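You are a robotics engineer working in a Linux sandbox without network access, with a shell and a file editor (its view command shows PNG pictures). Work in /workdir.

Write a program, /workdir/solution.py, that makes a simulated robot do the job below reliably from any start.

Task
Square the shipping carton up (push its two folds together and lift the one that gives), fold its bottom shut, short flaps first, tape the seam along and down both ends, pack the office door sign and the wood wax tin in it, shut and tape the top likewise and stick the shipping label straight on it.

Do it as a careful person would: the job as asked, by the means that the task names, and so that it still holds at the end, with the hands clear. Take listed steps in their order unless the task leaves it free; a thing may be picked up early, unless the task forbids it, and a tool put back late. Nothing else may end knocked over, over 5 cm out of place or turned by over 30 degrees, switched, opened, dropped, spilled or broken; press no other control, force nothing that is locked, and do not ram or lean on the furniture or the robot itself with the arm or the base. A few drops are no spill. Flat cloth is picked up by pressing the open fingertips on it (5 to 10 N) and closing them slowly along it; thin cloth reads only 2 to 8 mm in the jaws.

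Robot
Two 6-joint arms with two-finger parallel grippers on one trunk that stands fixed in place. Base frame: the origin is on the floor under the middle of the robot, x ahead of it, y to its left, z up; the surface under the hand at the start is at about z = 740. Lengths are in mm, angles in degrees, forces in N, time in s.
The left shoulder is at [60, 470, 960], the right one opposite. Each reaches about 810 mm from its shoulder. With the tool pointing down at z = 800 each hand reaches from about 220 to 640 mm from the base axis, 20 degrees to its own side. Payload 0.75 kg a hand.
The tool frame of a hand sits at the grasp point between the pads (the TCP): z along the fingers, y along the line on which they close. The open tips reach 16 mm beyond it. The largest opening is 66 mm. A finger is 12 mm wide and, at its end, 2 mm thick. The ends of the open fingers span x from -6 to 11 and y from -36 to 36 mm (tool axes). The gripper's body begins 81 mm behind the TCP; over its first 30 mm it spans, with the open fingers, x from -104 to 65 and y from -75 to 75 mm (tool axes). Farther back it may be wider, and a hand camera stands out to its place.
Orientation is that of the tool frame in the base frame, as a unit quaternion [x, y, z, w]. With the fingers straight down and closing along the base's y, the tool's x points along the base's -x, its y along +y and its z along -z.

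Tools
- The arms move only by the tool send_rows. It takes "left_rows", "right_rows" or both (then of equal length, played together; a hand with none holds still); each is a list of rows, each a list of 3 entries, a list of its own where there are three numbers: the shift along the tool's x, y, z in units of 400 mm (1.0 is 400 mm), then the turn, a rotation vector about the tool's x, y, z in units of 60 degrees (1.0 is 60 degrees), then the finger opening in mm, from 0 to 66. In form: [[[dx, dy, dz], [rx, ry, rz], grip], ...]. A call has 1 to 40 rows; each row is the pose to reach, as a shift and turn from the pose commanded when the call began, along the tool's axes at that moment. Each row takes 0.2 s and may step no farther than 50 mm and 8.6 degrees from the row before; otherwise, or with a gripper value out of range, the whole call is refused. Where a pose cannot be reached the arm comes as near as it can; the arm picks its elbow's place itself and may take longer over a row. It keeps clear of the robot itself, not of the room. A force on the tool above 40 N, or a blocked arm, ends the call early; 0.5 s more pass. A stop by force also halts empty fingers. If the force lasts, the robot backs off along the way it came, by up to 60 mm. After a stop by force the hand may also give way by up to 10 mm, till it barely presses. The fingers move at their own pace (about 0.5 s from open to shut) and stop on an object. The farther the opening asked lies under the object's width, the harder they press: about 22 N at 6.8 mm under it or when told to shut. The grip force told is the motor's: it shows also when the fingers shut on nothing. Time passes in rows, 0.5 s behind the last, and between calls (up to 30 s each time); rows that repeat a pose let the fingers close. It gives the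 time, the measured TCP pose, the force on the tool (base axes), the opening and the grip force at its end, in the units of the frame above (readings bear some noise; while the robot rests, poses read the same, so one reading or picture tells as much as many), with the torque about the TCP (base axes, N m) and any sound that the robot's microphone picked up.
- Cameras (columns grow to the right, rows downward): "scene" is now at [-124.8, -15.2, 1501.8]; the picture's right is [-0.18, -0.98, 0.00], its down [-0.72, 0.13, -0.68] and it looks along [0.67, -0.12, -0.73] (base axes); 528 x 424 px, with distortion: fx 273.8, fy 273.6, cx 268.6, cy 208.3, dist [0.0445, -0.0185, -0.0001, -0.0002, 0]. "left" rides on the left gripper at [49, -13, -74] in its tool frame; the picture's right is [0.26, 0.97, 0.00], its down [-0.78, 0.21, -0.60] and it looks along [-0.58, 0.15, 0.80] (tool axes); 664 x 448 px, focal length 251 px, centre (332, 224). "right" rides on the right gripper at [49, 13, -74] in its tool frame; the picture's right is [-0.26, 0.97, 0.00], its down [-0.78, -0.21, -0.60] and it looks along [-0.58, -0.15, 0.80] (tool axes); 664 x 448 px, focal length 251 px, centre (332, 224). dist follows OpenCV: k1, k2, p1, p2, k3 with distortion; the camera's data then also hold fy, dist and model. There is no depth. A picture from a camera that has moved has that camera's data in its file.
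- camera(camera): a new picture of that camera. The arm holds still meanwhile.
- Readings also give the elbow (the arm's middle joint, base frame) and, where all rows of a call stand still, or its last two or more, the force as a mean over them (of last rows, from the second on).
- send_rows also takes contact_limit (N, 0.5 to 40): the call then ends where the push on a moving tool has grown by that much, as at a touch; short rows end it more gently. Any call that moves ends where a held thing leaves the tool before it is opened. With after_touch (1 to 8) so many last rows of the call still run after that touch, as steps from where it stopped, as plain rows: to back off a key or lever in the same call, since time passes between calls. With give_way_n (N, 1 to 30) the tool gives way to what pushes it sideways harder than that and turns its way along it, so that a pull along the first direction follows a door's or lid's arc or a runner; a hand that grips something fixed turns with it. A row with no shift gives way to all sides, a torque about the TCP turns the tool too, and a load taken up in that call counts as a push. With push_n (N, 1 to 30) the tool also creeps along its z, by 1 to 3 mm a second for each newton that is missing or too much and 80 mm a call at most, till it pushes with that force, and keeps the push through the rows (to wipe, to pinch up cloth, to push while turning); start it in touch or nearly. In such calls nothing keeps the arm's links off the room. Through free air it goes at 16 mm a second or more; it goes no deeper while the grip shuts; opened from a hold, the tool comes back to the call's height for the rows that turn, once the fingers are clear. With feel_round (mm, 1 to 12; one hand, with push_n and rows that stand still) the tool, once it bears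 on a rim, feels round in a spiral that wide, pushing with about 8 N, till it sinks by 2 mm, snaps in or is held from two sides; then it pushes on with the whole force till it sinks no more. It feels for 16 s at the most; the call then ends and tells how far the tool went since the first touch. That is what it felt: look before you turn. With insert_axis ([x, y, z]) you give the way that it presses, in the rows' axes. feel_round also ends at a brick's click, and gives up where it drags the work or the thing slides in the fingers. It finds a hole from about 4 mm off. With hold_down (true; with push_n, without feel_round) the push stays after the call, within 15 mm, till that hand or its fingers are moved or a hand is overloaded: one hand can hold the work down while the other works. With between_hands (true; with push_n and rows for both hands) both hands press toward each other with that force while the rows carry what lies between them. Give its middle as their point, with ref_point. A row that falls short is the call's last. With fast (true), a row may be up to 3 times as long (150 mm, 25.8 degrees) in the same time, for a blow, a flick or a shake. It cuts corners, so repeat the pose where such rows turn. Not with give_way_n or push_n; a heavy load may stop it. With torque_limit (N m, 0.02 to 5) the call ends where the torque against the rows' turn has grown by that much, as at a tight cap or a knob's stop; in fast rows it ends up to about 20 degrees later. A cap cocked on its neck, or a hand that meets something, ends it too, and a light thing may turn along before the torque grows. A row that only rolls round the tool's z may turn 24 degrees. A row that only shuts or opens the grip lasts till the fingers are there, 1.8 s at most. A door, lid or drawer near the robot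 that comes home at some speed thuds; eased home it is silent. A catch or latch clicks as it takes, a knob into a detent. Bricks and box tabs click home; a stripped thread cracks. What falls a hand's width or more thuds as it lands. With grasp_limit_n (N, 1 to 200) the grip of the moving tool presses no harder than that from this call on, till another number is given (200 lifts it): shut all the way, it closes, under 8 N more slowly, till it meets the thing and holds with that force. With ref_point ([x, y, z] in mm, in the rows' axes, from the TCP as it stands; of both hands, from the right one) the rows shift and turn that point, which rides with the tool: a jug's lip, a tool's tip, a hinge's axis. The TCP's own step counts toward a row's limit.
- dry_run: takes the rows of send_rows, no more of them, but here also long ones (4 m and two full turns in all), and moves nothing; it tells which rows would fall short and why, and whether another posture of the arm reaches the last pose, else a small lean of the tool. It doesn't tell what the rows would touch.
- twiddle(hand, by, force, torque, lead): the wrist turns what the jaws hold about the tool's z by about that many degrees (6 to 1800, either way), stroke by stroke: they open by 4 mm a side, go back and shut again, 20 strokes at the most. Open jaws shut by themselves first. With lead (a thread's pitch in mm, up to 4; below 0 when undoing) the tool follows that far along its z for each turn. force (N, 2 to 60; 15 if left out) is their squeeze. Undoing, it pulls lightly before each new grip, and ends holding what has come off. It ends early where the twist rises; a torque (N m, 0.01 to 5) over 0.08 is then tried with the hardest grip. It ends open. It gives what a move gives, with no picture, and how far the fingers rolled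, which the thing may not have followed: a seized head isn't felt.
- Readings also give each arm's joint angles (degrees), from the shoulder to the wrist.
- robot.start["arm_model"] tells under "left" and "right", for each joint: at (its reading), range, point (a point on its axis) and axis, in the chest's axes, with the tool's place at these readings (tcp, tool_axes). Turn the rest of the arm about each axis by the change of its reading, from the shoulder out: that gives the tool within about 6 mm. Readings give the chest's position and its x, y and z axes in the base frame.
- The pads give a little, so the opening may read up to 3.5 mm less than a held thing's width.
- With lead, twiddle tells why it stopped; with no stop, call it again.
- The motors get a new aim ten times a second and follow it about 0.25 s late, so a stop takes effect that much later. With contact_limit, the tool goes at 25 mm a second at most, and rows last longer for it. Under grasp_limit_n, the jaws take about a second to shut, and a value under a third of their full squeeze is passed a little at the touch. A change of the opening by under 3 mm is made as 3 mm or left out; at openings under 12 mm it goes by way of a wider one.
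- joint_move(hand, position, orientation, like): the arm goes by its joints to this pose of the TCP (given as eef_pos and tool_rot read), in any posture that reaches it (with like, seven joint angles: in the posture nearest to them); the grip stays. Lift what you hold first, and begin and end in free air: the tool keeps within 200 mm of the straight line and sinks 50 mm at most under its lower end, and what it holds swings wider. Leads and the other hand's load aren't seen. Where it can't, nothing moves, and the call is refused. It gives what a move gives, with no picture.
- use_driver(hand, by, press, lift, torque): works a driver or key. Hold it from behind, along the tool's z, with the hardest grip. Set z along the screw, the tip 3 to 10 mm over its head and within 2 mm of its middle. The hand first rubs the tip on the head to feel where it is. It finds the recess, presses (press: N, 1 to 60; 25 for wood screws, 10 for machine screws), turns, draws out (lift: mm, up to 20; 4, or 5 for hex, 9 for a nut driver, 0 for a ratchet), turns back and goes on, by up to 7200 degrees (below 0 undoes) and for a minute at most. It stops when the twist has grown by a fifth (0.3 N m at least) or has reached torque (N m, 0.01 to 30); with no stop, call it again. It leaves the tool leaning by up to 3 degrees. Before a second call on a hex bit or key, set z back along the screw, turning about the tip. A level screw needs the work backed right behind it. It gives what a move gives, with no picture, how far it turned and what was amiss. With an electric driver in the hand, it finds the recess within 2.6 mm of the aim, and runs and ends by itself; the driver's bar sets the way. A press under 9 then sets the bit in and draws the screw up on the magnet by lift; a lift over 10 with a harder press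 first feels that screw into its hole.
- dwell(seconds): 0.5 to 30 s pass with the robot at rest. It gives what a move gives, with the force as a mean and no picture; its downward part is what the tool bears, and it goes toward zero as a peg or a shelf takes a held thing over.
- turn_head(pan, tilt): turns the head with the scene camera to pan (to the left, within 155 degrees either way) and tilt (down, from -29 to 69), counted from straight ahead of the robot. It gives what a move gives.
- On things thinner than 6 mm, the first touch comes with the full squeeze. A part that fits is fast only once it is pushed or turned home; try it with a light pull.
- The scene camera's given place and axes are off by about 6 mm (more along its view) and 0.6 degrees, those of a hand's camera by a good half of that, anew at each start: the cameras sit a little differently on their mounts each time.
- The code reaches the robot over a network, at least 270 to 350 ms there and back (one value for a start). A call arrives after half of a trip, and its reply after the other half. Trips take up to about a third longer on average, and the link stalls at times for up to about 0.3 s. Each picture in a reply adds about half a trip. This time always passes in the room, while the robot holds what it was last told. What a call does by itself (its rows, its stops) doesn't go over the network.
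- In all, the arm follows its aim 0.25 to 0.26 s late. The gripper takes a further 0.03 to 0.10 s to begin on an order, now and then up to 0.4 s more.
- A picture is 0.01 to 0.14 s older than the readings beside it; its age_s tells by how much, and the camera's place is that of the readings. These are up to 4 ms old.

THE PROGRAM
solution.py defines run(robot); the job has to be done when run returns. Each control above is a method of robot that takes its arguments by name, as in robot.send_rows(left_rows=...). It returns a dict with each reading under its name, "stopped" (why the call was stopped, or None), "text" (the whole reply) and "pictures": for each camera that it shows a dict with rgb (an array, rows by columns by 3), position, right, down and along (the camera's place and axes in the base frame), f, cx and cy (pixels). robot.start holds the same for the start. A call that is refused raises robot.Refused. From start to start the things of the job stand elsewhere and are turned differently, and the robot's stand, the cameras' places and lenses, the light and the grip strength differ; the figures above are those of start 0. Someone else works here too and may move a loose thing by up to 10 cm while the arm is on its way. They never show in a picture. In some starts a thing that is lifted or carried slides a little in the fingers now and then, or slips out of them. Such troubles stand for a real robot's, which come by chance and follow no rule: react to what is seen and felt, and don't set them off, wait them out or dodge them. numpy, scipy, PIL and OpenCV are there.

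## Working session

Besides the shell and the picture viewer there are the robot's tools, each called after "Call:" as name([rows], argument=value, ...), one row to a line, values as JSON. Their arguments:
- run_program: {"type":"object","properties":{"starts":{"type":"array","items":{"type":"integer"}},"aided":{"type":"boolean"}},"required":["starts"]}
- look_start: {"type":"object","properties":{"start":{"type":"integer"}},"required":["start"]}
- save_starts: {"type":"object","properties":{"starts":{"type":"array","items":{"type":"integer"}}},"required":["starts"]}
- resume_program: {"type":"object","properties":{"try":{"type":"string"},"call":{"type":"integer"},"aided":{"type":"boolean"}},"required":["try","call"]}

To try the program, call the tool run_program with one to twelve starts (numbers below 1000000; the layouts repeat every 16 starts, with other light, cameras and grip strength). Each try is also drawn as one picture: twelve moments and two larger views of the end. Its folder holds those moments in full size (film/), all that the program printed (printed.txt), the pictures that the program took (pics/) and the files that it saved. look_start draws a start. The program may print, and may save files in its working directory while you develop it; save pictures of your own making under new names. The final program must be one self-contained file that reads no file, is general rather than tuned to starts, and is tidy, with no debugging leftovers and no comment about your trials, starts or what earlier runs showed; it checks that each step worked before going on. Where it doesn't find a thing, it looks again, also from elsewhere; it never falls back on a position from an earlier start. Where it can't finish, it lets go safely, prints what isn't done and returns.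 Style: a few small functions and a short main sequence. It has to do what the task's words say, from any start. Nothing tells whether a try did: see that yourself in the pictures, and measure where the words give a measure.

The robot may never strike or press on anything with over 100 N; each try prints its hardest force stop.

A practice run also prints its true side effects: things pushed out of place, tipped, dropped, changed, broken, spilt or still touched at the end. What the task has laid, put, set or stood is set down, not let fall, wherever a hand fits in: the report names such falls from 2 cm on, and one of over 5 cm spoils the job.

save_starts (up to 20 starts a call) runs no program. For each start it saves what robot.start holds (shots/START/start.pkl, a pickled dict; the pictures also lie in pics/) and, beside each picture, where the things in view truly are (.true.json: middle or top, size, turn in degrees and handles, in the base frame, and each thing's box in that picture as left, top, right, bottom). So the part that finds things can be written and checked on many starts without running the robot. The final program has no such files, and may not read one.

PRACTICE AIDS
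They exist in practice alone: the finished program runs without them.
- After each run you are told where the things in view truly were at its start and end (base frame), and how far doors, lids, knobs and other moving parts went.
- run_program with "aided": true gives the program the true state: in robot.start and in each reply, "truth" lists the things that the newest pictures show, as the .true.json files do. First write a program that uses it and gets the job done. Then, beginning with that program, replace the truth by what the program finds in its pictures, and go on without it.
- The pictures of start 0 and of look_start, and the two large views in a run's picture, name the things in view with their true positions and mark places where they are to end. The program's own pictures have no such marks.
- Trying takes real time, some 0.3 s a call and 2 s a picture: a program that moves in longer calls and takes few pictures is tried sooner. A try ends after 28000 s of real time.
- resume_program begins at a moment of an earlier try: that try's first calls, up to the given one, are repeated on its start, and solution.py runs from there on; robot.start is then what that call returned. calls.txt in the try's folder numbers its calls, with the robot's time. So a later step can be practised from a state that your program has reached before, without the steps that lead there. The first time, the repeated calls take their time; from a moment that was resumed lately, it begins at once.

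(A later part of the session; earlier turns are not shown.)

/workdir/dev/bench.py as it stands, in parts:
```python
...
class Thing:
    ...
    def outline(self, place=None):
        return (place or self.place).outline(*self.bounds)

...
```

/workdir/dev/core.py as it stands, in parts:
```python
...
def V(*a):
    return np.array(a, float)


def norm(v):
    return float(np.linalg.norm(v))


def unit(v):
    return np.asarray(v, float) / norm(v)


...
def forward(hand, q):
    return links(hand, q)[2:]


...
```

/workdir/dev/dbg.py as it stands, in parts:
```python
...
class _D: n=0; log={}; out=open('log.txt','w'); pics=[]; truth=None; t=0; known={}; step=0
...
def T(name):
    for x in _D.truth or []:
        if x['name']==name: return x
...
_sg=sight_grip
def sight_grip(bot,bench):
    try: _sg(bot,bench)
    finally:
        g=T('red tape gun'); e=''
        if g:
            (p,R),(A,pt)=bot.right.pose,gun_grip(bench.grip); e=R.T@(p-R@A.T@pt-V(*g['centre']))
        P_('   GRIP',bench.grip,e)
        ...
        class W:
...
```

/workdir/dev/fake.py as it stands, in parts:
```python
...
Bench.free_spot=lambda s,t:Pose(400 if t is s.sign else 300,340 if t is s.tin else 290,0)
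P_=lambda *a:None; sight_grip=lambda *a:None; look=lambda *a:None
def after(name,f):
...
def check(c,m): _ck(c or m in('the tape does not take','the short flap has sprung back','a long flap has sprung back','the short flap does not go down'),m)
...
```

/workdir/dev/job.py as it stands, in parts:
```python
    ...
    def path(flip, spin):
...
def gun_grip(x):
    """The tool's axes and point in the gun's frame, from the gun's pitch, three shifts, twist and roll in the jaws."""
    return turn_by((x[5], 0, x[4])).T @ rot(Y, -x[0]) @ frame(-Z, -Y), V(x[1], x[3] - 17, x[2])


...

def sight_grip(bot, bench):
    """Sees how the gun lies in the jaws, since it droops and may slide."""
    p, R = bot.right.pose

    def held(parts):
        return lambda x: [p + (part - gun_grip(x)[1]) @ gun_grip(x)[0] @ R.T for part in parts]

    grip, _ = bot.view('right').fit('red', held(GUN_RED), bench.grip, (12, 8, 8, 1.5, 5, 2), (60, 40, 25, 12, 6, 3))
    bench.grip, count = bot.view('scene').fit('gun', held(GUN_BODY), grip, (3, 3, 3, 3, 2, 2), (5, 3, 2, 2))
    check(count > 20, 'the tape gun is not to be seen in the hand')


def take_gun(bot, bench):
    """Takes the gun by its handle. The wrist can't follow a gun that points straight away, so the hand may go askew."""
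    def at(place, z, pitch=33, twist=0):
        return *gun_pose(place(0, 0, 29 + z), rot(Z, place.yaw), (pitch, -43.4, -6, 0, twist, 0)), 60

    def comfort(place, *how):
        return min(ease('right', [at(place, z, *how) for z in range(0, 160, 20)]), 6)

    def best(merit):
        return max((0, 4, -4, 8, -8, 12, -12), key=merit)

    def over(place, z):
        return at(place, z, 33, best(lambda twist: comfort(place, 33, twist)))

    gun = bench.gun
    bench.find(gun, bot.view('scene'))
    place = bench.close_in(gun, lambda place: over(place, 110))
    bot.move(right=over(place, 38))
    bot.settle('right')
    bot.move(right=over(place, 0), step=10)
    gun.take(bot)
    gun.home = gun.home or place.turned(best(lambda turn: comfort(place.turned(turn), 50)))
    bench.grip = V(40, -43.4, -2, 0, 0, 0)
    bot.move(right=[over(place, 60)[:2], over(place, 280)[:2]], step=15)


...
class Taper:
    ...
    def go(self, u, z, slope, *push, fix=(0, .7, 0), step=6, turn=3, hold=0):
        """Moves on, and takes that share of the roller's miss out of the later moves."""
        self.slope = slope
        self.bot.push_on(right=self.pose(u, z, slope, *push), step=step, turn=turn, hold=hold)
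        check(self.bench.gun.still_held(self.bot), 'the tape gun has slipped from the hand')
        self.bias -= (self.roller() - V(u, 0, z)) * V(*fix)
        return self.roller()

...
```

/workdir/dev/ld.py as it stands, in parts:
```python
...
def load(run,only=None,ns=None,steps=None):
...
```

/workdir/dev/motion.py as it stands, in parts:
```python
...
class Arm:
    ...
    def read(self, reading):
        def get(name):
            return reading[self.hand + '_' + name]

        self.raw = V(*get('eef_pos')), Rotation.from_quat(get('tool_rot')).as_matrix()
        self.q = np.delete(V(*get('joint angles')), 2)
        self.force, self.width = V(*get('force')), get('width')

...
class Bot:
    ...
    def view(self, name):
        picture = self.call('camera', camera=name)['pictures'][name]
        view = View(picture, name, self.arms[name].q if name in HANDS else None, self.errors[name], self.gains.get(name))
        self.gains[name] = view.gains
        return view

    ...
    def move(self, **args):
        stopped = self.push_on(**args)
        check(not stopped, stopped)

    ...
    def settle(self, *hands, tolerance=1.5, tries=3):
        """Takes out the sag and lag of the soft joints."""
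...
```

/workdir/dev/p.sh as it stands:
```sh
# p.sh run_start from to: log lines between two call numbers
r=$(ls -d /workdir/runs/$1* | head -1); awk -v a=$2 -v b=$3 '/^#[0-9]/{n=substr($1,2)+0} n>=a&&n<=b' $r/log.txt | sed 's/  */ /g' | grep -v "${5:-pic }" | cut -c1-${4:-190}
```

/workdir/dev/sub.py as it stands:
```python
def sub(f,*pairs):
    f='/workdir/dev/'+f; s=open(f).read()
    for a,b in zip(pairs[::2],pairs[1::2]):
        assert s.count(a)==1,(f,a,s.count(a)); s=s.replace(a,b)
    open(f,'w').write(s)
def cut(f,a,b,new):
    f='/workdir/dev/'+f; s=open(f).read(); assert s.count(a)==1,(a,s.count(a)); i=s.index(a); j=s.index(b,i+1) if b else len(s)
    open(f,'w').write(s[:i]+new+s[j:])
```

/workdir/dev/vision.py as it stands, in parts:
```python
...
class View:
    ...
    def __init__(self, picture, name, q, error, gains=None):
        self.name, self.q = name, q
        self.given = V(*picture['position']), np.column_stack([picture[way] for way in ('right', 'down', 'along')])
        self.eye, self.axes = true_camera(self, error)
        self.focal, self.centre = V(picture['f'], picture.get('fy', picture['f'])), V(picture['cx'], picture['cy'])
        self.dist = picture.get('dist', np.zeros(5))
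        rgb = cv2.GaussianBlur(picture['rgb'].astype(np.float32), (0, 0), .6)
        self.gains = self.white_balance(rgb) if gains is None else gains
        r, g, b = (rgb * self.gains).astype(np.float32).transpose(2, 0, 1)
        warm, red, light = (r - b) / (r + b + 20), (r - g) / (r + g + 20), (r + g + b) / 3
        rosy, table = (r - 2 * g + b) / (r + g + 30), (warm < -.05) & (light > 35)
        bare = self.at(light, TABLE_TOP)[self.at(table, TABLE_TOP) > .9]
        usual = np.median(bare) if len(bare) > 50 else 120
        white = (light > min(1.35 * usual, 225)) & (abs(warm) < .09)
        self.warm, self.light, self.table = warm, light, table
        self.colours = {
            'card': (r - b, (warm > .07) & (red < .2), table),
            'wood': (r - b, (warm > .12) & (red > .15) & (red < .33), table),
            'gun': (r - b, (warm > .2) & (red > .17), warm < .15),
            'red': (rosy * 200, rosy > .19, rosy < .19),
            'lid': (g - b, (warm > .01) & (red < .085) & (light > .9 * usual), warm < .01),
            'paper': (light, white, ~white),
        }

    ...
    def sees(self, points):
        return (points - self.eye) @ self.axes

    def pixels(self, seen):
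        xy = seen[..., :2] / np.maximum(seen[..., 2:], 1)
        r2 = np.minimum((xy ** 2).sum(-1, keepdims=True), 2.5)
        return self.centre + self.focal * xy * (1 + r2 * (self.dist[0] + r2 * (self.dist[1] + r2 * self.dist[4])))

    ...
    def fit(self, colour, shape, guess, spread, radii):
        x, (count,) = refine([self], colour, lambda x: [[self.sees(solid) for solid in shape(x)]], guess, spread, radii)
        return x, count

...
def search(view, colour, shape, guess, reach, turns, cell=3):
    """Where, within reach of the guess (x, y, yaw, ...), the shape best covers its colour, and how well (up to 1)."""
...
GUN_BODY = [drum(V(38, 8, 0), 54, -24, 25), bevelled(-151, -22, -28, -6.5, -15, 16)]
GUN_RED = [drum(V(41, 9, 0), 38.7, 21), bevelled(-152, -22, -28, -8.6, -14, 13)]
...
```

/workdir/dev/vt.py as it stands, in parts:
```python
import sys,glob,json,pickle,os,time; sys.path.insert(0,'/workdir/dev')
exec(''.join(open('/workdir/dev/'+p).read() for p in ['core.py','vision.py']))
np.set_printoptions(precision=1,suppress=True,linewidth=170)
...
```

```bash
cd /workdir/dev; sh p.sh 081_start5 243 312 150 | sed 's/ lbf=[0-9]*//; s/ rbf=[0-9]*//; s/ lw=[0-9]*//; s/ [Bf]tf=[-0-9]*//g; s/ Bbf=90//; s/ fbf=90//; s/ t90//' | grep -v "lay_tape\|take_gun\|close_in\|hold_aside" | cut -c1-150
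```

```text
 GRIP [ 43.8 -46.8 -13.5 -1.8 -0.2 -2.1] [ 1.7 2.8 -1.7]
 roller [155 -38 135] [151 -3 -45] true [153 -2 -48] slope 135 box [1 3 0] F[-7 -5 -6] w22 
 ! heard: rip
 roller [122 -38 135 -7] [122 0 -40] true [131 3 -48] slope 136 box [-3 -2 0] F[13 5 -4] w22 rip
 roller [122 -20 131 -7] [111 4 -22] true [130 8 -41] slope 129 box [-3 -2 0] F[10 5 -5] w23 
 roller [122 0 126 -7] [109 2 0] true [130 5 -20] slope 124 box [-3 -2 0] F[9 4 -4] w23 
 ! heard: rip
 roller [122 12 126 -7] [107 0 7] true [130 3 -12] slope 123 box [-4 -2 0] F[5 0 -7] w23 rip
 roller [122 20 126 -7] [107 0 19] true [129 2 -1] slope 124 box [-4 -2 0] F[4 -1 -6] w23 
 roller [122 28 126 -7] [102 0 29] true [125 4 8] slope 124 box [-4 -2 0] F[3 0 -6] w23 
 roller [122 36 126 -7] [93 1 38] true [105 15 26] slope 128 box [-3 -2 0] F[-2 -2 -7] w22 
 ! heard: rip
 roller [80 6 108 0 -5] [81 0 4] true [66 0 9] slope 114 box [3 4 -1] F[4 2 7] w22 rip
 ! heard: rip, rip
 roller [40 4 80 0 -5] [44 4 12] true [30 -6 9] slope 84 box [3 4 -1] F[2 2 10] w23 rip, rip
 ! heard: rip
 roller [0 12 75 0 -5] [5 -4 12] true [4 -8 9] slope 75 box [3 -1 -1] F[2 2 6] w22 rip
 ! heard: rip, rip
 roller [-45 12 68 0 -5] [-37 -5 11] true [-35 -10 9] slope 66 box [3 -1 -1] F[2 -3 4] w22 rip, rip
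 ! heard: rip, rip
 roller [-80 11 56 0 -5] [-70 -3 9] true [-65 -7 10] slope 53 box [3 -1 -1] F[2 -2 3] w22 rip, rip
 ! heard: rip
 roller [-105 9 43 0 -5] [-98 0 4] true [-88 -9 10] slope 38 box [3 -1 -1] F[3 -2 2] w22 rip
 ! heard: rip
 roller [-118 4 42 0 -5] [-110 0 2] true [-97 -8 9] slope 36 box [3 -1 -1] F[4 -3 2] w23 rip
 roller [-128 4 42 0 -5] [-121 0 1] true [-108 -9 9] slope 36 box [3 -1 -1] F[3 -3 2] w23 
 roller [-138 4 42 0 -5] [-139 -6 -13] true [-141 -12 -18] slope 44 box [3 -1 -1] F[4 -4 -5] w22 
 roller [-138 -17 35] [-134 0 -25] true [-134 -8 -29] slope 35 box [3 -1 -1] F[4 -3 -4] w22 
 roller [-124 -19 29 7] [-114 3 -18] true [-125 -15 -34] slope 32 box [3 -1 -1] F[-3 0 -3] w23 
 roller [-124 -37 29 7] [-110 0 -31] true [-125 -26 -50] slope 32 box [3 -1 -1] F[-4 0 -2] w23 
 roller [-124 -55 29 7] [-110 -1 -50] true [-125 -30 -69] slope 32 box [3 -1 -1] F[-4 0 -2] w23 
 ! heard: snap
#273 684s leave R[225 -22 1159] e[-2 4 -29] F[-1 1 -5] w22 C[392 -62 866] y146
#274 686s tape_shut L[372 -58 994] e[-1 -1 -22] F[-1 1 -2] w0 C[388 -52 866] y147
#275 690s return_gun R[311 -280 1112] e[0 1 -11] F[2 2 -1] w22 C[388 -52 866] y147
#276 694s return_gun R[388 -522 1054] e[-3 -1 -8] F[0 0 -2] w22 C[388 -52 866] y147
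#277 697s return_gun R[419 -623 1020] e[-6 4 -16] F[-2 2 -6] w22 C[388 -52 866] y147
#278 699s return_gun R[423 -628 840] e[-3 -1 -5] F[0 0 -2] w22 C[388 -52 866] y147
 GRIP [ 48.9 -46.4 -15.8 -4.2 -2.4 -0.6] [-2.8 -3.1 -7.5]
#281 703s return_gun R[421 -626 775] e[-5 3 -8] F[0 0 -2] w22 C[388 -52 866] y147
#282 704s return_gun R[422 -626 777] e[-4 4 -6] F[0 1 -3] w22 C[388 -52 866] y147
#283 705s return_gun R[425 -628 780] e[-1 2 -3] F[-1 1 -8] w22 C[388 -52 866] y147
#284 708s return_gun R[427 -631 756] e[1 -2 -11] F[0 0 -6] w22 C[388 -52 866] y147
#285 710s return_gun R[429 -632 761] e[3 -3 -6] F[1 1 -2] w60 C[388 -52 866] y147
#286 712s return_gun R[429 -632 889] e[3 -2 -8] F[0 2 -3] w60 C[388 -52 866] y147
#288 718s carton L[316 140 1034] e[0 -4 -9] F[2 -3 1] w0 R[326 -559 972] e[-3 1 -8] F[0 0 -2] w60 C[388 -52 866] y147 l
#289 722s carton L[240 429 1069] e[0 -1 -1] F[1 -1 2] w0 R[228 -491 1063] e[-2 -1 -7] F[0 -1 -2] w60 C[388 -52 866] y147
 CARTON inverted 0.86 [340 -117 -32 91 90 90 90 90] err [-6 -1 1] C[388 -52 866] y147
 TAPED 0.8333333333333334 [25 31 30 30 30 30 30 30 30 30 30 30 30 30 31 1 0 -1 -1 0 -1] mid [1 0 -1 -1 -3 99]
*** TROUBLE the tape does not cover the seam
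#291 724s back_off L[239 430 1069] e[-1 0 -1] F[1 -2 1] w30 C[388 -52 866] y147
#292 726s back_off L[228 431 1110] e[-2 1 -7] F[0 2 -3] w30 C[388 -52 866] y147
#293 727s back_off R[229 -491 1064] e[-1 -1 -6] F[0 -1 -1] w60 C[388 -52 866] y147
#294 729s back_off R[217 -490 1105] e[-2 1 -8] F[0 1 -3] w60 C[388 -52 866] y147
#295 731s withdraw L[240 429 1069] e[0 -1 -1] F[1 -2 2] w30 R[230 -491 1069] e[0 -1 -1] F[1 -1 1] w60 C[388 -52 866] y147
 CARTON inverted 0.86 [340 -117 -32 91 90 90 90 90] err [-6 -1 1] C[388 -52 866] y147
#297 737s swivel L[281 38 993] e[0 6 -11] F[-3 4 -2] w66 R[391 -279 998] e[-2 -4 -9] F[-3 -2 -1] w66 C[388 -52 866] y147
#298 738s swivel L[281 37 994] e[0 5 -10] F[-1 4 -1] w66 R[397 -271 995] e[-3 -5 -9] F[-3 -2 -1] w66 C[388 -52 866] y147
#300 740s swivel L[286 18 866] e[1 1 -3] F[0 -1 2] w66 R[397 -254 867] e[0 -2 -2] F[0 0 1] w66 C[388 -52 866] y147
#301 743s swivel L[323 -19 853] e[-6 5 -11] F[-4 5 1] w66 R[371 -250 855] e[-2 0 -9] F[3 2 -2] w66 C[404 -71 866] y138 
#302 747s swivel L[326 34 980] e[-4 1 -24] F[-1 0 -2] w66 R[367 -305 991] e[-5 0 -14] F[-1 1 -2] w66 C[404 -70 866] y138
#303 753s carton L[241 428 1069] e[1 -2 -1] F[1 -2 2] w66 R[230 -490 1069] e[0 0 -1] F[0 -1 1] w66 C[404 -70 866] y138 
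 CARTON inverted 0.87 [349 -129 -41 91 90 90 90 90] err [-4 -2 1] C[404 -70 866] y138
 TAPED 0.8333333333333334 [27 31 30 30 30 31 30 31 30 30 30 31 30 31 33 1 0 0 -1 0 0] mid [-1 -1 -1 -1 -3 99]
#305 760s shut_long_flaps L[329 218 1053] e[-1 5 -10] F[-2 2 -1] w0 R[263 -227 1047] e[-1 -3 -7] F[-3 -2 0] w0 C[404 -70 866] y138 l
#306 766s shut_long_flaps L[421 1 1041] e[1 5 -14] F[-2 5 -1] w0 R[264 -226 1047] e[0 -3 -6] F[-2 0 0] w0 C[404 -70 866] y138
#307 768s shut_long_flaps L[434 -31 1038] e[1 4 -15] F[-4 6 -2] w0 R[264 -226 1048] e[0 -3 -6] F[-2 -1 -1] w0 C[404 -70 866] y138 lb
#309 770s shut_long_flaps L[436 -33 962] e[-2 3 -14] F[-4 7 -2] w0 R[260 -224 975] e[1 -1 -1] F[1 0 1] w0 C[404 -70 866] y138
#310 771s shut_long_flaps L[438 -36 971] e[0 -1 -6] F[-3 5 0] w0 C[404 -70 866] y138
#311 772s shut_long_flaps L[439 -37 971] e[1 -2 -5] F[-1 1 -2] w0 C[404 -70 866] y138
#312 774s shut_long_flaps L[439 -36 970] e[1 -1 -6] F[6 -8 1] w0 C[404 -70 866] y138
```

```bash
cd /workdir/runs; python3 - <<'EOF'
import glob,re
for f in sorted(glob.glob('0[6-8]*_start*/log.txt')):
    L=open(f).read().splitlines(); g=None; rows=[]
    for l in L:
        if 'GRIP' in l:
            v=[float(x) for x in re.findall(r'-?\d+\.?\d*',l)]
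            if rows:
                print(f[:11],'pitch %.0f>%.0f x %.0f z %.0f>%.0f'%(g[0],v[0],g[1],g[2],v[2]),'far',[r[1] for r in rows if r[0]>100][1:5],'top',[r[1] for r in rows if -110<r[0]<100][::2],'near',[r[1] for r in rows][-4:],end=' ')
                rows=[]; g=None
            else: g=v
        m=re.search(r'roller \[(-?\d+).*true \[(-?\d+) (-?\d+) (-?\d+)\]',l)
        if m and g: rows.append((int(m.group(1)),int(m.group(3))))
        if 'TAPED' in l and g is None and float(l.split()[1])>0 and 'done' in dir() and not done: print('T',l.split()[1][:4]); done=True
        if rows: done=False
EOF
```

```text
072_start0/ pitch 50>52 x -47 z -6>-8 far [6, 6, 4, 2] top [3, -8, -8] near [0, 1, -1, -2] T 1.0
074_start0/ pitch 50>52 x -47 z -6>-8 far [5, 6, 7, 3] top [2, -9, -7] near [1, 3, 0, -2] T 1.0
078_start13 pitch 50>50 x -49 z -7>-12 far [-4, 6, 11] top [] near [-28, -4, 6, 11] 079_start0/ pitch 49>51 x -51 z -8>-12 far [1, 4, 6, 4] top [0, -8, -7] near [3, 4, 0, -2] T 1.0
079_start10 pitch 51>54 x -48 z -3>-10 far [9, 9, 10, 9] top [1, -8, -6] near [-4, 1, -1, -5] T 1.0
079_start15 pitch 51>52 x -43 z -7>-6 far [-3, 0, 1, 0] top [-1, -4, -7] near [3, 6, -1, -5] T 1.0
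080_start0/ pitch 52>54 x -49 z -5>-6 far [2, 2, 4, 2] top [1, -10, -7] near [6, 7, 2, 1] T 1.0
080_start15 pitch 51>53 x -44 z -6>-4 far [6, 4, 4, 4] top [6, -2, 1] near [8, 8, 6, 5] T 1.0
080_start15 pitch 50>52 x -45 z -7>-5 far [1, 3, 4, 0] top [4, -9, -4] near [7, 3, 5, 0] T 1.0
080_start8/ pitch 46>51 x -51 z -8>-11 far [7, 10, 9, 9] top [1, -10, -11] near [-7, -4, -6, -8] T 1.0
080_start8/ pitch 33>42 x -45 z 1>-3 far [-1, 1, 0, -3] top [4, -4, -8] near [-9, -10, -10, -12] T 1.0
081_start1/ pitch 49>51 x -51 z -6>-11 far [2, 5, 5, 4] top [0, -8, -6] near [2, 4, 4, 2] T 1.0
081_start1/ pitch 32>43 x -49 z 2>-4 far [1, 1, 1, -1] top [8, -6, -6] near [-3, -9, -10, -9] T 1.0
081_start5/ pitch 44>49 x -47 z -14>-16 far [3, 8, 5, 3] top [0, -8, -7] near [-8, -15, -26, -30] T 0.83
081_start5/ pitch 52>62 x -44 z -4>-12 far [5, 6, 8, 6] top [6, -5, -3] near [2, 7, 4, 3] 081_start7/ pitch 50>52 x -48 z -8>-7 far [8, 9, 11, 13] top [2, -4, -3] near [1, 6, 4, 3] T 1.0
081_start7/ pitch 50>52 x -46 z -8>-8 far [-1, 2, 3, 1] top [6, -6, -10] near [-8, -7, -8, -10] T 1.0
088_start13 pitch 50>53 x -46 z -6>-8 far [7, 6, 10, 6] top [6, -6, -4] near [-3, -2, -7, -8] T 1.0
```

```bash
cd /workdir/dev; cat show.py; ls ../runs/081_start5/p2[4-9]*.png | xargs -n1 basename | paste -sd' '; python3 - <<'EOF'
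import cv2,numpy as np
ims=[cv2.imread('/workdir/runs/081_start5/p%d_scene.png'%n) for n in (290,304)]+[cv2.imread('/workdir/runs/081_start7/p275_scene.png')]
ims=[cv2.resize(i[150:290,250:390],None,fx=3.2,fy=3.2,interpolation=cv2.INTER_CUBIC) for i in ims]
cv2.imwrite('/tmp/m.png',np.hstack(ims))
EOF
```

```text
import sys,glob,os,pickle,numpy as np
from PIL import Image, ImageDraw
sys.path.insert(0,'/workdir/dev'); from ov import proj
# show.py [run] [slice|n1,n2] [cols] [scale]
a=sys.argv[1:]
runs=sorted(glob.glob('/workdir/runs/*'))
run=runs[-1] if not a or a[0]=='-' else [r for r in runs if a[0] in os.path.basename(r)][-1]
ps=pickle.load(open(run+'/pics.pkl','rb'))
if len(a)>1 and a[1]!='-':
    ps=eval('ps[%s]'%a[1]) if ':' in a[1] else [p for p in ps if p[0] in [int(x) for x in a[1].split(',')]]
cols=int(a[2]) if len(a)>2 else 3; sc=float(a[3]) if len(a)>3 else 0.7
w,h=int(664*sc),int(448*sc)
W=Image.new('RGB',(w*cols,h*((len(ps)+cols-1)//cols)))
for k,(n,name,c,*_) in enumerate(ps):
    im=Image.open(run+'/p%03d_%s.png'%(n,name)).convert('RGB').point(lambda v:255*(v/255)**.8)
    if name=='scene':
        u,v=proj(c,[[float(os.environ.get('CX',400)),float(os.environ.get('CY',-130)),float(os.environ.get('CZ',880))]])[0]; s=c['f']*float(os.environ.get('ZM',.45))
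        im=im.crop((int(u-s),int(v-s*.675),int(u+s),int(v+s*.675)))
    elif c['down'][2]>0: im=im.rotate(180)
    im=im.resize((w,h),Image.LANCZOS)
    ImageDraw.Draw(im).text((3,3),'%d %s'%(n,name),fill=(255,255,0))
    W.paste(im,((k%cols)*w,(k//cols)*h))
W.save('/tmp/m.png'); print(run,len(ps))
p242_right.png p243_scene.png p279_right.png p280_scene.png p290_scene.png p296_scene.png p299_scene.png
```

View /tmp/m.png

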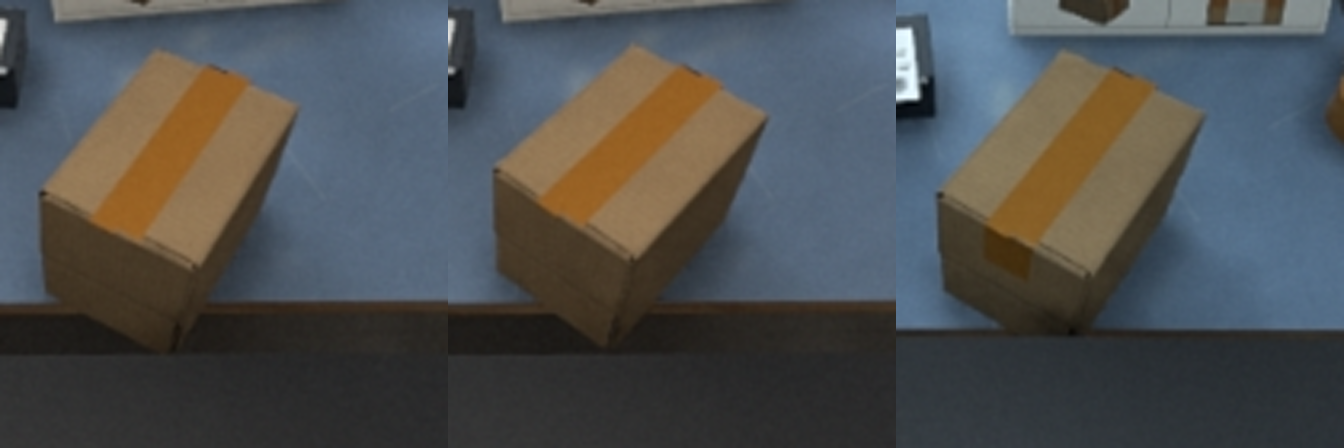

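```bash
cd /workdir/dev; sh p.sh 081_start5 231 243 110 | cut -c1-110; echo; sh p.sh 081_start5 320 333 90| cut -c1-90; echo;  sh p.sh 081_start5 358 380 110| cut -c1-110; python3 show.py 081_start5 242,279,333,334 2 .75
```

```text
#231 571s close_in R[343 -568 955] e[-1 2 -1] F[1 0 1] w60 Bbf=90 Btf=-2 C[394 -57 868] y146 t90 fbf=90 ftf=4 
#232 575s close_in R[422 -627 866] e[-6 1 -7] F[-3 1 0] w60 Bbf=90 Btf=-2 C[394 -57 868] y146 t90 fbf=90 ftf=4
 SIGHT tape gun right 0.81 [472 -607 1] err [-4.3 3.7 0.3]
#234 577s take_gun R[428 -629 801] e[-1 -3 0] F[-1 0 2] w60 Bbf=90 Btf=-2 C[394 -57 868] y146 t90 fbf=90 ftf=4
#235 578s take_gun R[429 -625 800] e[0 0 -1] F[0 -1 1] w60 Bbf=90 Btf=-2 C[394 -57 868] y146 t90 fbf=90 ftf=4 
#236 580s take_gun R[426 -622 760] e[-2 3 -3] F[0 1 2] w60 Bbf=90 Btf=-2 C[394 -57 868] y146 t90 fbf=90 ftf=4 
#237 582s take_gun R[427 -624 760] e[-2 1 -3] F[0 0 3] w22 Bbf=90 Btf=-2 C[394 -57 868] y146 t90 fbf=90 ftf=4 
#238 587s take_gun R[424 -621 1020] e[-4 4 -23] F[-1 -1 -6] w22 Bbf=90 Btf=-2 C[394 -57 868] y146 t90 fbf=90 f
#239 593s lay_tape R[484 -460 1083] e[-4 -4 -16] F[-4 0 -6] w22 Bbf=90 Btf=-2 C[393 -57 868] y146 t90 fbf=90 f
#240 600s lay_tape R[546 -295 1137] e[0 -5 -19] F[-6 0 -6] w22 Bbf=90 Btf=-2 C[393 -57 868] y147 t90 fbf=90 ft
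#241 602s lay_tape R[560 -258 1147] e[2 -4 -21] F[-6 0 -7] w22 Bbf=90 Btf=-2 C[393 -57 868] y147 t90 fbf=90 ft
 GRIP [ 43.8 -46.8 -13.5 -1.8 -0.2 -2.1] [ 1.7 2.8 -1.7]

 SIGHT tape gun scene 0.81 [476 -611 3] None
#321 800s close_in R[345 -568 952] e[-2 3 -5] F[-1 0 1] w60 Bbf=90 Btf=-3 C[407 -66 867] y
#322 805s close_in R[428 -629 866] e[-6 2 -7] F[-2 1 1] w60 Bbf=90 Btf=-3 C[407 -65 867] y
 SIGHT tape gun right 0.80 [476 -608 4] err [-3.6 3.5 0.7]
#324 807s take_gun R[433 -629 798] e[-1 -1 -3] F[0 0 1] w60 Bbf=90 Btf=-3 C[407 -65 867] y
#325 808s take_gun R[432 -627 796] e[-2 1 -5] F[0 -1 -1] w60 Bbf=90 Btf=-3 C[407 -65 867] 
#326 809s take_gun R[432 -627 798] e[-2 1 -3] F[1 -1 -3] w60 Bbf=90 Btf=-3 C[407 -65 867] 
#327 810s take_gun R[433 -627 799] e[-1 1 -2] F[1 0 -2] w60 Bbf=90 Btf=-3 C[407 -65 867] y
#328 812s take_gun R[436 -629 771] e[2 -1 8] F[-1 0 1] w60 Bbf=90 Btf=-3 C[407 -65 867] y1
#329 813s take_gun R[436 -629 770] e[2 0 7] F[-1 1 2] w22 Bbf=90 Btf=-3 C[407 -65 867] y13
#330 818s take_gun R[435 -627 1031] e[1 1 -12] F[0 0 -6] w22 Bbf=90 Btf=-3 C[407 -65 867] 
#331 824s lay_tape R[482 -473 1090] e[-3 -3 -17] F[-4 1 -6] w22 Bbf=90 Btf=-3 C[406 -65 86
#332 831s lay_tape R[532 -314 1140] e[-1 -5 -19] F[-5 -1 -5] w22 Bbf=90 Btf=-3 C[406 -66 8
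#333 833s lay_tape R[539 -290 1149] e[0 -4 -19] F[-4 0 -6] w22 Bbf=90 Btf=-3 C[406 -66 867

#358 899s lay_tape R[178 34 1067] e[4 -2 -5] F[0 -6 2] w22 Bbf=90 C[403 -71 866] y137 t90 fbf=90 lbf=90 lw=92 
 roller [-128 2 42 0 -5] [-117 0 -1] true [-105 -3 8] slope 37 box [2 -2 -2] F[4 -4 2] w22 rip
#359 900s lay_tape R[165 42 1057] e[-1 -1 -15] F[-1 -4 -6] w22 Bbf=90 C[403 -71 866] y137 t90 fbf=90 lbf=90 lw
 roller [-138 2 42 0 -5] [-134 -5 -13] true [-133 -4 -15] slope 43 box [2 -2 -2] F[2 -4 -6] w22 
#360 902s lay_tape R[159 55 1028] e[2 -2 -18] F[1 -7 -5] w22 Bbf=90 C[403 -71 866] y137 t90 fbf=90 lbf=90 lw=9
 roller [-138 -17 35] [-128 2 -25] true [-127 2 -26] slope 34 box [2 -2 -2] F[5 -5 -5] w22 
 ! heard: rip
#361 904s lay_tape R[159 55 1017] e[-18 5 -13] F[-5 4 -2] w23 Bbf=90 C[403 -71 866] y137 t90 fbf=90 lbf=90 lw=
 roller [-124 -19 29 7] [-114 3 -20] true [-122 7 -32] slope 32 box [2 -2 -2] F[-6 0 -2] w23 rip
 ! heard: rip
#362 906s lay_tape R[156 54 1000] e[-20 6 -11] F[-6 5 -2] w23 Bbf=90 C[403 -71 866] y137 t90 fbf=90 lbf=90 lw=
 roller [-124 -37 29 7] [-114 0 -34] true [-122 4 -47] slope 32 box [2 -2 -2] F[-8 0 -2] w23 rip
#363 907s lay_tape R[155 54 983] e[-21 5 -11] F[-6 5 -2] w23 Bbf=90 C[403 -71 866] y137 t90 fbf=90 lbf=90 lw=9
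 roller [-124 -55 29 7] [-114 0 -52] true [-121 3 -64] slope 32 box [2 -2 -2] F[-7 0 -2] w23 
 ! heard: snap
#364 913s leave R[242 -18 1162] e[-3 7 -23] F[0 6 -1] w22 Bbf=90 C[403 -71 866] y137 t90 fbf=90 lbf=90 lw=92 r
#365 915s tape_shut L[383 -64 1007] e[-3 0 -8] F[-6 7 -2] w0 Bbf=90 C[401 -64 866] y138 t90 fbf=90 ftf=1 lbf=9
#366 920s return_gun R[333 -311 1108] e[1 0 -10] F[3 2 -2] w22 Bbf=90 C[401 -64 866] y138 t90 fbf=90 ftf=1 lbf
#367 924s return_gun R[400 -540 1058] e[-2 0 -7] F[0 -1 -2] w22 Bbf=90 C[401 -64 866] y138 t90 fbf=90 ftf=1 lb
#368 926s return_gun R[427 -623 1037] e[-2 2 -8] F[0 0 -2] w22 Bbf=90 C[401 -64 866] y138 t90 fbf=90 ftf=1 lbf
#369 928s return_gun R[424 -623 849] e[-4 2 -7] F[1 0 -2] w22 Bbf=90 C[401 -64 866] y138 t90 fbf=90 ftf=1 lbf=
 GRIP [ 62.3 -57.5 -12. 0.3 0.4 -4.9] [ 6. -1.5 6.8]
*** TROUBLE the tape gun is not to be seen in the hand
#372 931s back_off L[384 -66 1006] e[-2 -2 -9] F[3 -4 2] w30 Bbf=90 C[401 -64 866] y138 t90 fbf=90 ftf=1 lbf=9
#373 933s back_off L[387 -53 1031] e[-3 -5 -17] F[7 -8 2] w30 Bbf=90 C[401 -64 866] y138 t90 fbf=90 ftf=1 lbf=
#374 937s back_off R[397 -620 1010] e[-4 5 -20] F[0 0 -8] w22 Bbf=90 C[401 -64 866] y138 t90 fbf=90 ftf=1 lbf=
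#375 938s return_gun R[413 -624 1028] e[-2 2 -9] F[-1 0 -2] w22 Bbf=90 C[401 -64 866] y138 t90 fbf=90 ftf=1 lb
#376 941s return_gun R[411 -624 841] e[-4 1 -6] F[0 -1 -1] w22 Bbf=90 C[401 -64 866] y138 t90 fbf=90 ftf=1 lbf
 GRIP [ 62.9 -59.3 -9.4 -0.5 0.6 -5.5] [ 4.3 -1.6 9.9]
*** FAILED
=== end 8 #378 941s
/workdir/runs/081_start5 3
```

```bash
cd /workdir/dev; cat ld.py; cat > a.py <<'EOF'
from ld import *
vs=load('/workdir/runs/081_start5',None,[370,371,279,280],None)
ims=[]
for v in vs:
    a=v.arms['right']; p,R=forward('right',a['q']+a['offsets']); p=p+a['base']
    g=V(62.3,-57.5,-12,.3,.4,-4.9) if v.n>300 else V(48.9,-46.4,-15.8,-4.2,-2.4,-.6)
    parts=GUN_RED if v.name=='right' else GUN_BODY
    sol=[p+(q-gun_grip(g)[1])@gun_grip(g)[0]@R.T for q in parts]
    im=cv2.imread('/workdir/runs/081_start5/p%03d_%s.png'%(v.n,v.name)); k=1 if v.name=='right' else 5
    w,n=v.outline([v.sees(s) for s in sol]); px=v.pixels(w@np.vstack([v.sees(s) for s in sol]))
    im=cv2.resize(im,None,fx=k,fy=k,interpolation=cv2.INTER_CUBIC)
    for x,y in (px+.5)*k: cv2.circle(im,(int(x),int(y)),1,(0,255,0),-1)
    if k>1:
        c=((px.mean(0))*k).astype(int); im=cv2.copyMakeBorder(im,400,400,400,400,0)[c[1]+400-224:c[1]+400+224,c[0]+400-250:c[0]+400+250]
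    ims.append(im)
cv2.imwrite('/tmp/m.png',cv2.resize(np.vstack([np.hstack(ims[:2]),np.hstack(ims[2:])]),None,fx=.85,fy=.85))
EOF
python3 a.py
```

```text
import sys,glob,json,pickle,os,time; sys.path.insert(0,'/workdir/dev')
exec(''.join(open('/workdir/dev/'+p).read() for p in open('/workdir/dev/parts.txt').read().split()))
exec('def draw'+open('/workdir/dev/vt.py').read().split('def draw')[1])
np.set_printoptions(precision=1,suppress=True,linewidth=170)
def load(run,only=None,ns=None,steps=None):
    run=sorted(glob.glob('/workdir/runs/'+run))[-1] if '/' not in run else run
    out=[]
    for n,name,c,arms,truth,x in pickle.load(open(run+'/pics.pkl','rb')):
        if only and name not in only or ns and n not in ns or steps and x['step'] not in steps: continue
        c=dict(c); c['rgb']=cv2.imread(run+'/p%03d_%s.png'%(n,name))[:,:,::-1]
        v=View(c,name,arms[name]['q'] if name in HANDS else None,x['errors'][name],x['gains']); v.rgb=c['rgb']; v.n=n; v.arms=arms; v.th={t['name']:t for t in truth or []}; v.x=x; v.run=run
        b=x['bench']['box']; v.box=b and Pose(*b); out.append(v)
    return out
```

View /tmp/m.png

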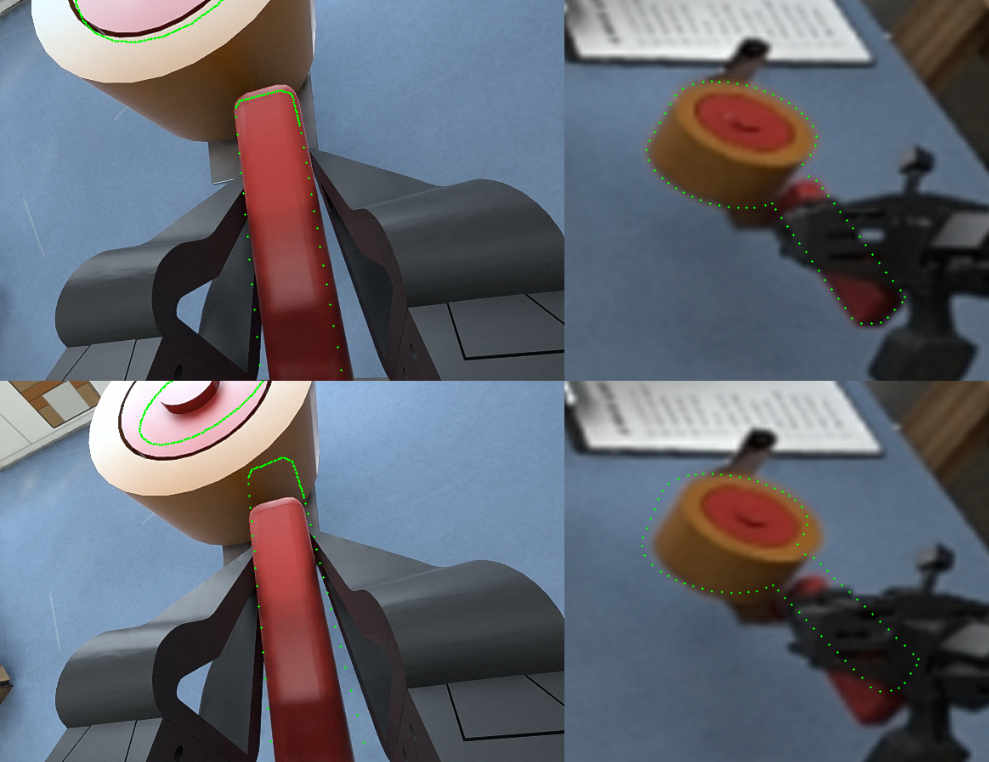

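```bash
cd /workdir/dev; cat > a.py <<'EOF'
from ld import *
import re
cases=[]
for run in sorted(glob.glob('/workdir/runs/0[78]*_start*')):
    if not os.path.exists(run+'/pics.pkl'): continue
    log=open(run+'/log.txt').read().splitlines(); ns=[]
    for i,l in enumerate(log):
        if 'GRIP' in l and 'pic scene' in log[i-1]: n=int(log[i-1].split()[0][1:]); ns+=[n-1,n]
    if ns:
        vs=load(run,None,ns)
        for a,b in zip(vs[::2],vs[1::2]):
            g=b.th.get('red tape gun')
            if g and g.get('handles'): cases.append((a,b,g))
def ev(a,b,g,fit):
    arm=a.arms['right']; p,R=forward('right',arm['q']+arm['offsets']); p=p+arm['base']
    def held(parts): return lambda x:[p+(q-gun_grip(x)[1])@gun_grip(x)[0]@R.T for q in parts]
    x,n=fit(a,b,held,V(*a.x['bench']['grip'])); A,pt=gun_grip(x)
    e=A@R.T@(p-R@A.T@pt-V(*g['centre']))
    d=A@R.T@unit(V(*g['centre'])-V(*g['handles'][0]))
    return x,n,e[2]-141*d[2],e
def old(a,b,held,g0):
    g,_=a.fit('red',held(GUN_RED),g0,(12,8,8,1.5,5,2),(60,40,25,12,6,3))
    return b.fit('gun',held(GUN_BODY),g,(3,3,3,3,2,2),(5,3,2,2))
def new(a,b,held,g0,cap=150):
    r,g,bl=(cv2.GaussianBlur(a.rgb.astype(np.float32),(0,0),.6)*a.gains).astype(np.float32).transpose(2,0,1)
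    rosy=(r-2*g+bl)/(np.minimum(r+g,cap)+30); keep=a.colours['red']; a.colours['red']=(rosy*200,rosy>.19,rosy<.19)
    o=old(a,b,held,g0); a.colours['red']=keep; return o
if __name__=='__main__':
  for a,b,g in cases:
    s=a.run[-11:]+' %d'%a.n
    for f in old,new:
        x,n,lat,e=ev(a,b,g,f); s+=' | %s n%d lat %.0f e%.0f'%(x[:3].round(),n,lat,norm(e))
    print(s)
EOF
python3 a.py | tr -d '.[]' | sed 's/  */ /g'
```

```text
/071_start0 331 | 52 -48 -7 n47 lat 1 e13 | 52 -47 -8 n49 lat 0 e13
/072_start0 286 | 50 -47 -6 n43 lat 13 e11 | 50 -47 -6 n43 lat 13 e11
/072_start0 323 | 52 -47 -8 n50 lat -2 e13 | 52 -46 -8 n48 lat -3 e13
/073_start0 286 | 50 -47 -6 n43 lat 13 e11 | 50 -47 -6 n43 lat 13 e11
/074_start0 286 | 50 -47 -6 n43 lat 13 e11 | 50 -47 -6 n43 lat 13 e11
/074_start0 323 | 52 -48 -8 n46 lat -1 e13 | 52 -48 -9 n49 lat -2 e14
078_start13 244 | 50 -49 -7 n40 lat 5 e5 | 50 -49 -7 n40 lat 5 e5
078_start13 256 | 50 -53 -12 n40 lat -4 e2 | 50 -53 -13 n41 lat -4 e2
/079_start0 277 | 49 -51 -8 n45 lat 12 e11 | 50 -50 -8 n44 lat 12 e11
/079_start0 314 | 51 -55 -12 n48 lat -1 e14 | 51 -55 -12 n51 lat -2 e14
079_start10 279 | 51 -48 -3 n39 lat -6 e8 | 51 -48 -3 n39 lat -6 e8
079_start10 315 | 53 -45 -10 n48 lat -0 e7 | 53 -46 -8 n51 lat -0 e7
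079_start15 233 | 51 -43 -7 n49 lat -5 e9 | 51 -43 -7 n49 lat -5 e9
079_start15 270 | 52 -43 -6 n60 lat -3 e8 | 53 -42 -6 n58 lat -4 e8
/080_start0 270 | 52 -49 -5 n45 lat 13 e12 | 52 -49 -5 n45 lat 13 e12
/080_start0 306 | 54 -51 -6 n47 lat -1 e14 | 54 -50 -6 n49 lat -2 e14
080_start15 222 | 51 -44 -6 n40 lat 3 e9 | 51 -44 -6 n40 lat 3 e9
080_start15 259 | 53 -42 -4 n61 lat -4 e8 | 53 -42 -5 n61 lat -5 e8
080_start15 436 | 50 -45 -7 n42 lat 4 e8 | 50 -45 -7 n42 lat 4 e8
080_start15 472 | 52 -43 -5 n56 lat -2 e8 | 53 -42 -7 n56 lat -3 e8
/080_start8 255 | 46 -51 -8 n40 lat 4 e9 | 46 -51 -8 n40 lat 4 e9
/080_start8 290 | 51 -46 -11 n36 lat -0 e4 | 51 -45 -13 n39 lat -2 e4
/080_start8 489 | 33 -45 1 n45 lat 3 e10 | 33 -45 1 n45 lat 3 e10
/080_start8 523 | 41 -45 -3 n31 lat -0 e6 | 41 -45 -3 n32 lat -0 e6
/081_start1 234 | 49 -51 -5 n39 lat 2 e1 | 49 -51 -5 n39 lat 2 e1
/081_start1 270 | 51 -49 -11 n44 lat 1 e4 | 51 -49 -12 n43 lat 1 e4
/081_start1 492 | 32 -49 2 n34 lat 2 e2 | 32 -48 1 n33 lat 1 e1
/081_start1 528 | 43 -50 -4 n46 lat -2 e2 | 43 -50 -4 n41 lat -2 e1
/081_start5 242 | 44 -47 -13 n48 lat 4 e4 | 44 -47 -13 n48 lat 4 e4
/081_start5 279 | 49 -46 -16 n49 lat -1 e9 | 49 -46 -16 n49 lat -1 e8
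/081_start5 334 | 53 -44 -4 n44 lat 7 e6 | 53 -44 -4 n44 lat 7 e6
/081_start5 370 | 62 -57 -12 n18 lat -20 e9 | 55 -43 -5 n50 lat -2 e6
/081_start5 377 | 63 -59 -9 n13 lat -25 e11 | 56 -43 -4 n52 lat -4 e6
/081_start7 228 | 50 -48 -8 n29 lat 3 e4 | 50 -49 -8 n25 lat 3 e3
/081_start7 264 | 52 -47 -7 n51 lat -2 e3 | 53 -47 -7 n51 lat -2 e3
/081_start7 467 | 50 -46 -8 n31 lat -0 e6 | 50 -46 -8 n33 lat 0 e6
/081_start7 503 | 52 -47 -9 n52 lat -0 e3 | 52 -46 -9 n53 lat -1 e3
088_start13 284 | 50 -46 -6 n30 lat 6 e3 | 50 -46 -6 n30 lat 6 e3
088_start13 319 | 53 -44 -8 n41 lat -2 e2 | 53 -45 -8 n40 lat -2 e2
```

```bash
cd /workdir/dev; cat > e.py <<'EOF'
from sub import sub,cut
sub('vision.py',"(r - 2 * g + b) / (r + g + 30)","(r - 2 * g + b) / (np.minimum(r + g, 150) + 30)")
sub('job.py','''    """Sees how the gun lies in the jaws, since it droops and may slide."""''','''    """Sees how the gun lies in the jaws, since it droops and may slide. True if two cameras agree on it."""''',
'''    bench.grip, count = bot.view('scene').fit('gun', held(GUN_BODY), grip, (3, 3, 3, 3, 2, 2), (5, 3, 2, 2))
    check(count > 20, 'the tape gun is not to be seen in the hand')
''','''    grip, count = bot.view('scene').fit('gun', held(GUN_BODY), grip, (3, 3, 3, 3, 2, 2), (5, 3, 2, 2))
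    bench.grip = grip if count > 18 else bench.grip
    return count > 18
''',
'''    sight_grip(bot, bench)
    gun.go(155''','''    check(sight_grip(bot, bench), 'the tape gun is not to be seen in the hand')
    gun.go(155''',
"(pitch, -43.4, -6, 0, twist, 0)), 60","(pitch, -43.4, 0, 0, twist, 0)), 60",
'''    bot.move(right=over(place, 38))
    bot.settle('right')
    bot.move(right=over(place, 0), step=10)
''','''    bot.move(right=over(place, 32))
    bot.settle('right', tolerance=2.5, tries=2)
    bot.move(right=over(place, 0), step=10)
    bot.settle('right', tolerance=3, tries=2)
''',"V(40, -43.4, -2, 0, 0, 0)","V(42, -45, -4, 0, 0, 0)")
sub('dbg.py',"    try: _sg(bot,bench)","    try: return _sg(bot,bench)")
sub('fake.py',"sight_grip=lambda *a:None","sight_grip=lambda *a:True")
EOF
python3 e.py; sh p.sh 081_start7 515 600 170 | sed 's/ [lrBf][bt]f=[-0-9]*//g; s/ lw=[0-9]*//; s/ t90//; s/ C\[.*//' | tail -36; grep -n -A3 "^54[0-9] " ../runs/081_start7/calls.txt | head -0; tail -22 ../runs/081_start7/calls.txt | paste -sd' '; cat ../runs/081_start7/printed.txt | cut -c1-300
```

```text
 CARTON upright 0.81 [326 -124 -34 84 90 90 89 90]
 SIGHT label scene -0.11 None [536.0, 91.0, 815.0]
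 CARTON upright 0.80 [326 -125 -34 85 90 90 91 90]
 SIGHT label scene 0.86 [540 90 6] err [ 3.5 -0.7 0.3]
#519 1310s close_in L[316 296 1001] e[-2 4 -7] F[-1 3 -1] w30
#520 1315s close_in L[391 167 939] e[0 6 -9] F[-2 3 0] w30
#521 1318s close_in L[433 83 899] e[-4 4 -11] F[-2 4 1] w30
 SIGHT label left 0.88 [540 92 6] err [3.7 0.5 0.4]
#523 1320s take_label L[437 84 810] e[-5 4 -11] F[-2 2 1] w30
#524 1322s take_label L[442 83 813] e[0 2 -8] F[-2 2 0] w30
#525 1323s take_label L[444 81 816] e[1 1 -4] F[0 -1 -2] w30
#526 1324s take_label L[444 82 818] e[2 1 -2] F[1 -1 -2] w30
#527 1326s take_label L[482 82 830] e[0 -3 9] F[-3 3 1] w30
#528 1327s take_label L[484 81 826] e[2 -4 5] F[0 0 2] w30
#529 1328s take_label L[482 84 819] e[0 -1 -1] F[0 -1 2] w30
#530 1330s take_label L[483 84 825] e[1 -1 5] F[-3 2 8] w0
#531 1336s take_label L[455 87 952] e[3 5 -18] F[0 1 -2] w0
#532 1339s lay_label L[314 -70 963] e[2 6 -18] F[-1 3 0] w0
#534 1341s lay_label L[313 -75 919] e[1 1 -7] F[1 -1 1] w0
#535 1342s lay_label L[314 -74 919] e[2 2 -7] F[0 -1 0] w0
#536 1343s lay_label L[312 -74 918] e[0 1 -8] F[1 -2 -2] w0
#537 1344s lay_label L[312 -75 922] e[0 1 -4] F[0 -1 -2] w0
#539 1346s lay_label L[312 -75 923] e[0 1 -3] F[1 -1 -3] w0
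#540 1349s lay_label L[293 -66 867] e[-4 -1 13] F[0 2 1] w0
#541 1354s press_label R[384 -130 933] e[0 -6 -9] F[-4 -3 0] w0
#542 1355s press_label R[386 -128 886] e[2 -4 -3] F[2 0 1] w0
#543 1363s press_label R[346 -102 862] e[1 -1 6] F[-1 -2 17] w0
#544 1365s lay_label L[294 -65 863] e[-3 0 9] F[-1 2 1] w12
#545 1369s lay_label L[240 -29 929] e[2 -3 5] F[2 -4 -2] w12
#546 1371s lay_label R[342 -104 937] e[-2 -3 -20] F[0 0 -2] w0
*** TROUBLE the controller broke the call off; the robot may have moved
#547 1376s back_off L[240 69 962] e[5 99 15] F[0 1 2] w30
*** TROUBLE the controller broke the call off; the robot may have moved
#548 1385s back_off L[60 111 937] e[-176 141 -9] F[0 1 0] w30
*** FAILED
=== end 18 #548 1385s
527 1325.9 s send_rows 528 1326.9 s send_rows 529 1328.0 s send_rows 530 1330.0 s send_rows 531 1336.5 s send_rows 532 1339.0 s send_rows 533 1339.3 s camera 534 1340.8 s send_rows 535 1341.9 s send_rows 536 1343.0 s send_rows 537 1344.1 s send_rows 538 1344.5 s camera 539 1345.7 s send_rows 540 1349.4 s send_rows 541 1353.5 s send_rows 542 1354.8 s send_rows 543 1362.9 s send_rows 544 1364.6 s send_rows 545 1369.3 s send_rows 546 1371.0 s send_rows 547 1376.3 s send_rows 548 1385.1 s send_rows
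Trouble: the short flap does not go down
Trouble: the controller broke the call off; the robot may have moved
On the way out: the controller broke the call off; the robot may have moved
Trouble: the controller broke the call off; the robot may have moved
On the way out: the controller broke the call off; the robot may have moved
FAILED at stick the label on
step 18 1385s
```

```bash
cd /workdir/dev; ls ../runs/081_start7/film | paste -sd' '; python3 - <<'EOF'
from PIL import Image
import glob
fs=sorted(glob.glob('/workdir/runs/081_start7/film/*'))
print(Image.open(fs[-1]).size)
ims=[Image.open(f).convert('RGB') for f in fs[-2:]]
w,h=ims[0].size; W=Image.new('RGB',(2*w,h))
for k,i in enumerate(ims): W.paste(i.resize((w,h)),(k*w,0))
W.thumbnail((1300,900)); W.save('/tmp/m.png')
EOF
cat > a.py <<'EOF'
from ld import *
for run in '081_start7','081_start1','080_start15','080_start8':
    vs=load(run,['scene'],None,[18])
    v=[v for v in vs if v.arms['left']['aim'][0][1]<0][-1]; a=v.arms['left']; p,R=a['aim']
    print(run,v.box.values,'z',R[:,2],'x',R[:,0],'q',a['q'],'wrist',p-200*R[:,2])
EOF
python3 a.py
```

```text
00_0s.png 01_174s.png 02_379s.png 03_655s.png 04_759s.png 05_856s.png 06_957s.png 07_1086s.png 08_1146s.png 09_1301s.png 10_1303s.png 11_1389s.png
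(640, 400)
081_start7 [ 325.6 -124.5  -34. ] z [ 0.8 -0.5 -0.3] x [-0.6 -0.8  0. ] q [  77.    34.    96.7 -106.6   46.8 -136.2] wrist [151.9  32.3 977.9]
081_start1 [ 339.1 -111.8  -36.2] z [ 0.8 -0.6 -0.3] x [-0.6 -0.8  0. ] q [  76.    32.3  100.3 -116.    40.  -130.5] wrist [171.6  51.6 977.9]
080_start15 [ 340.2 -115.5  -39.9] z [ 0.7 -0.6 -0.4] x [-0.6 -0.8  0. ] q [  74.5   33.   104.5 -113.4   32.3 -132.6] wrist [172.8  66.3 946.7]
080_start8 [ 354.5 -136.7  -38.4] z [ 0.8 -0.3 -0.4] x [-0.4 -0.9 -0.1] q [  80.2   44.6   83.2  -89.4   52.8 -158.7] wrist [148.4 -12.9 943.5]
```

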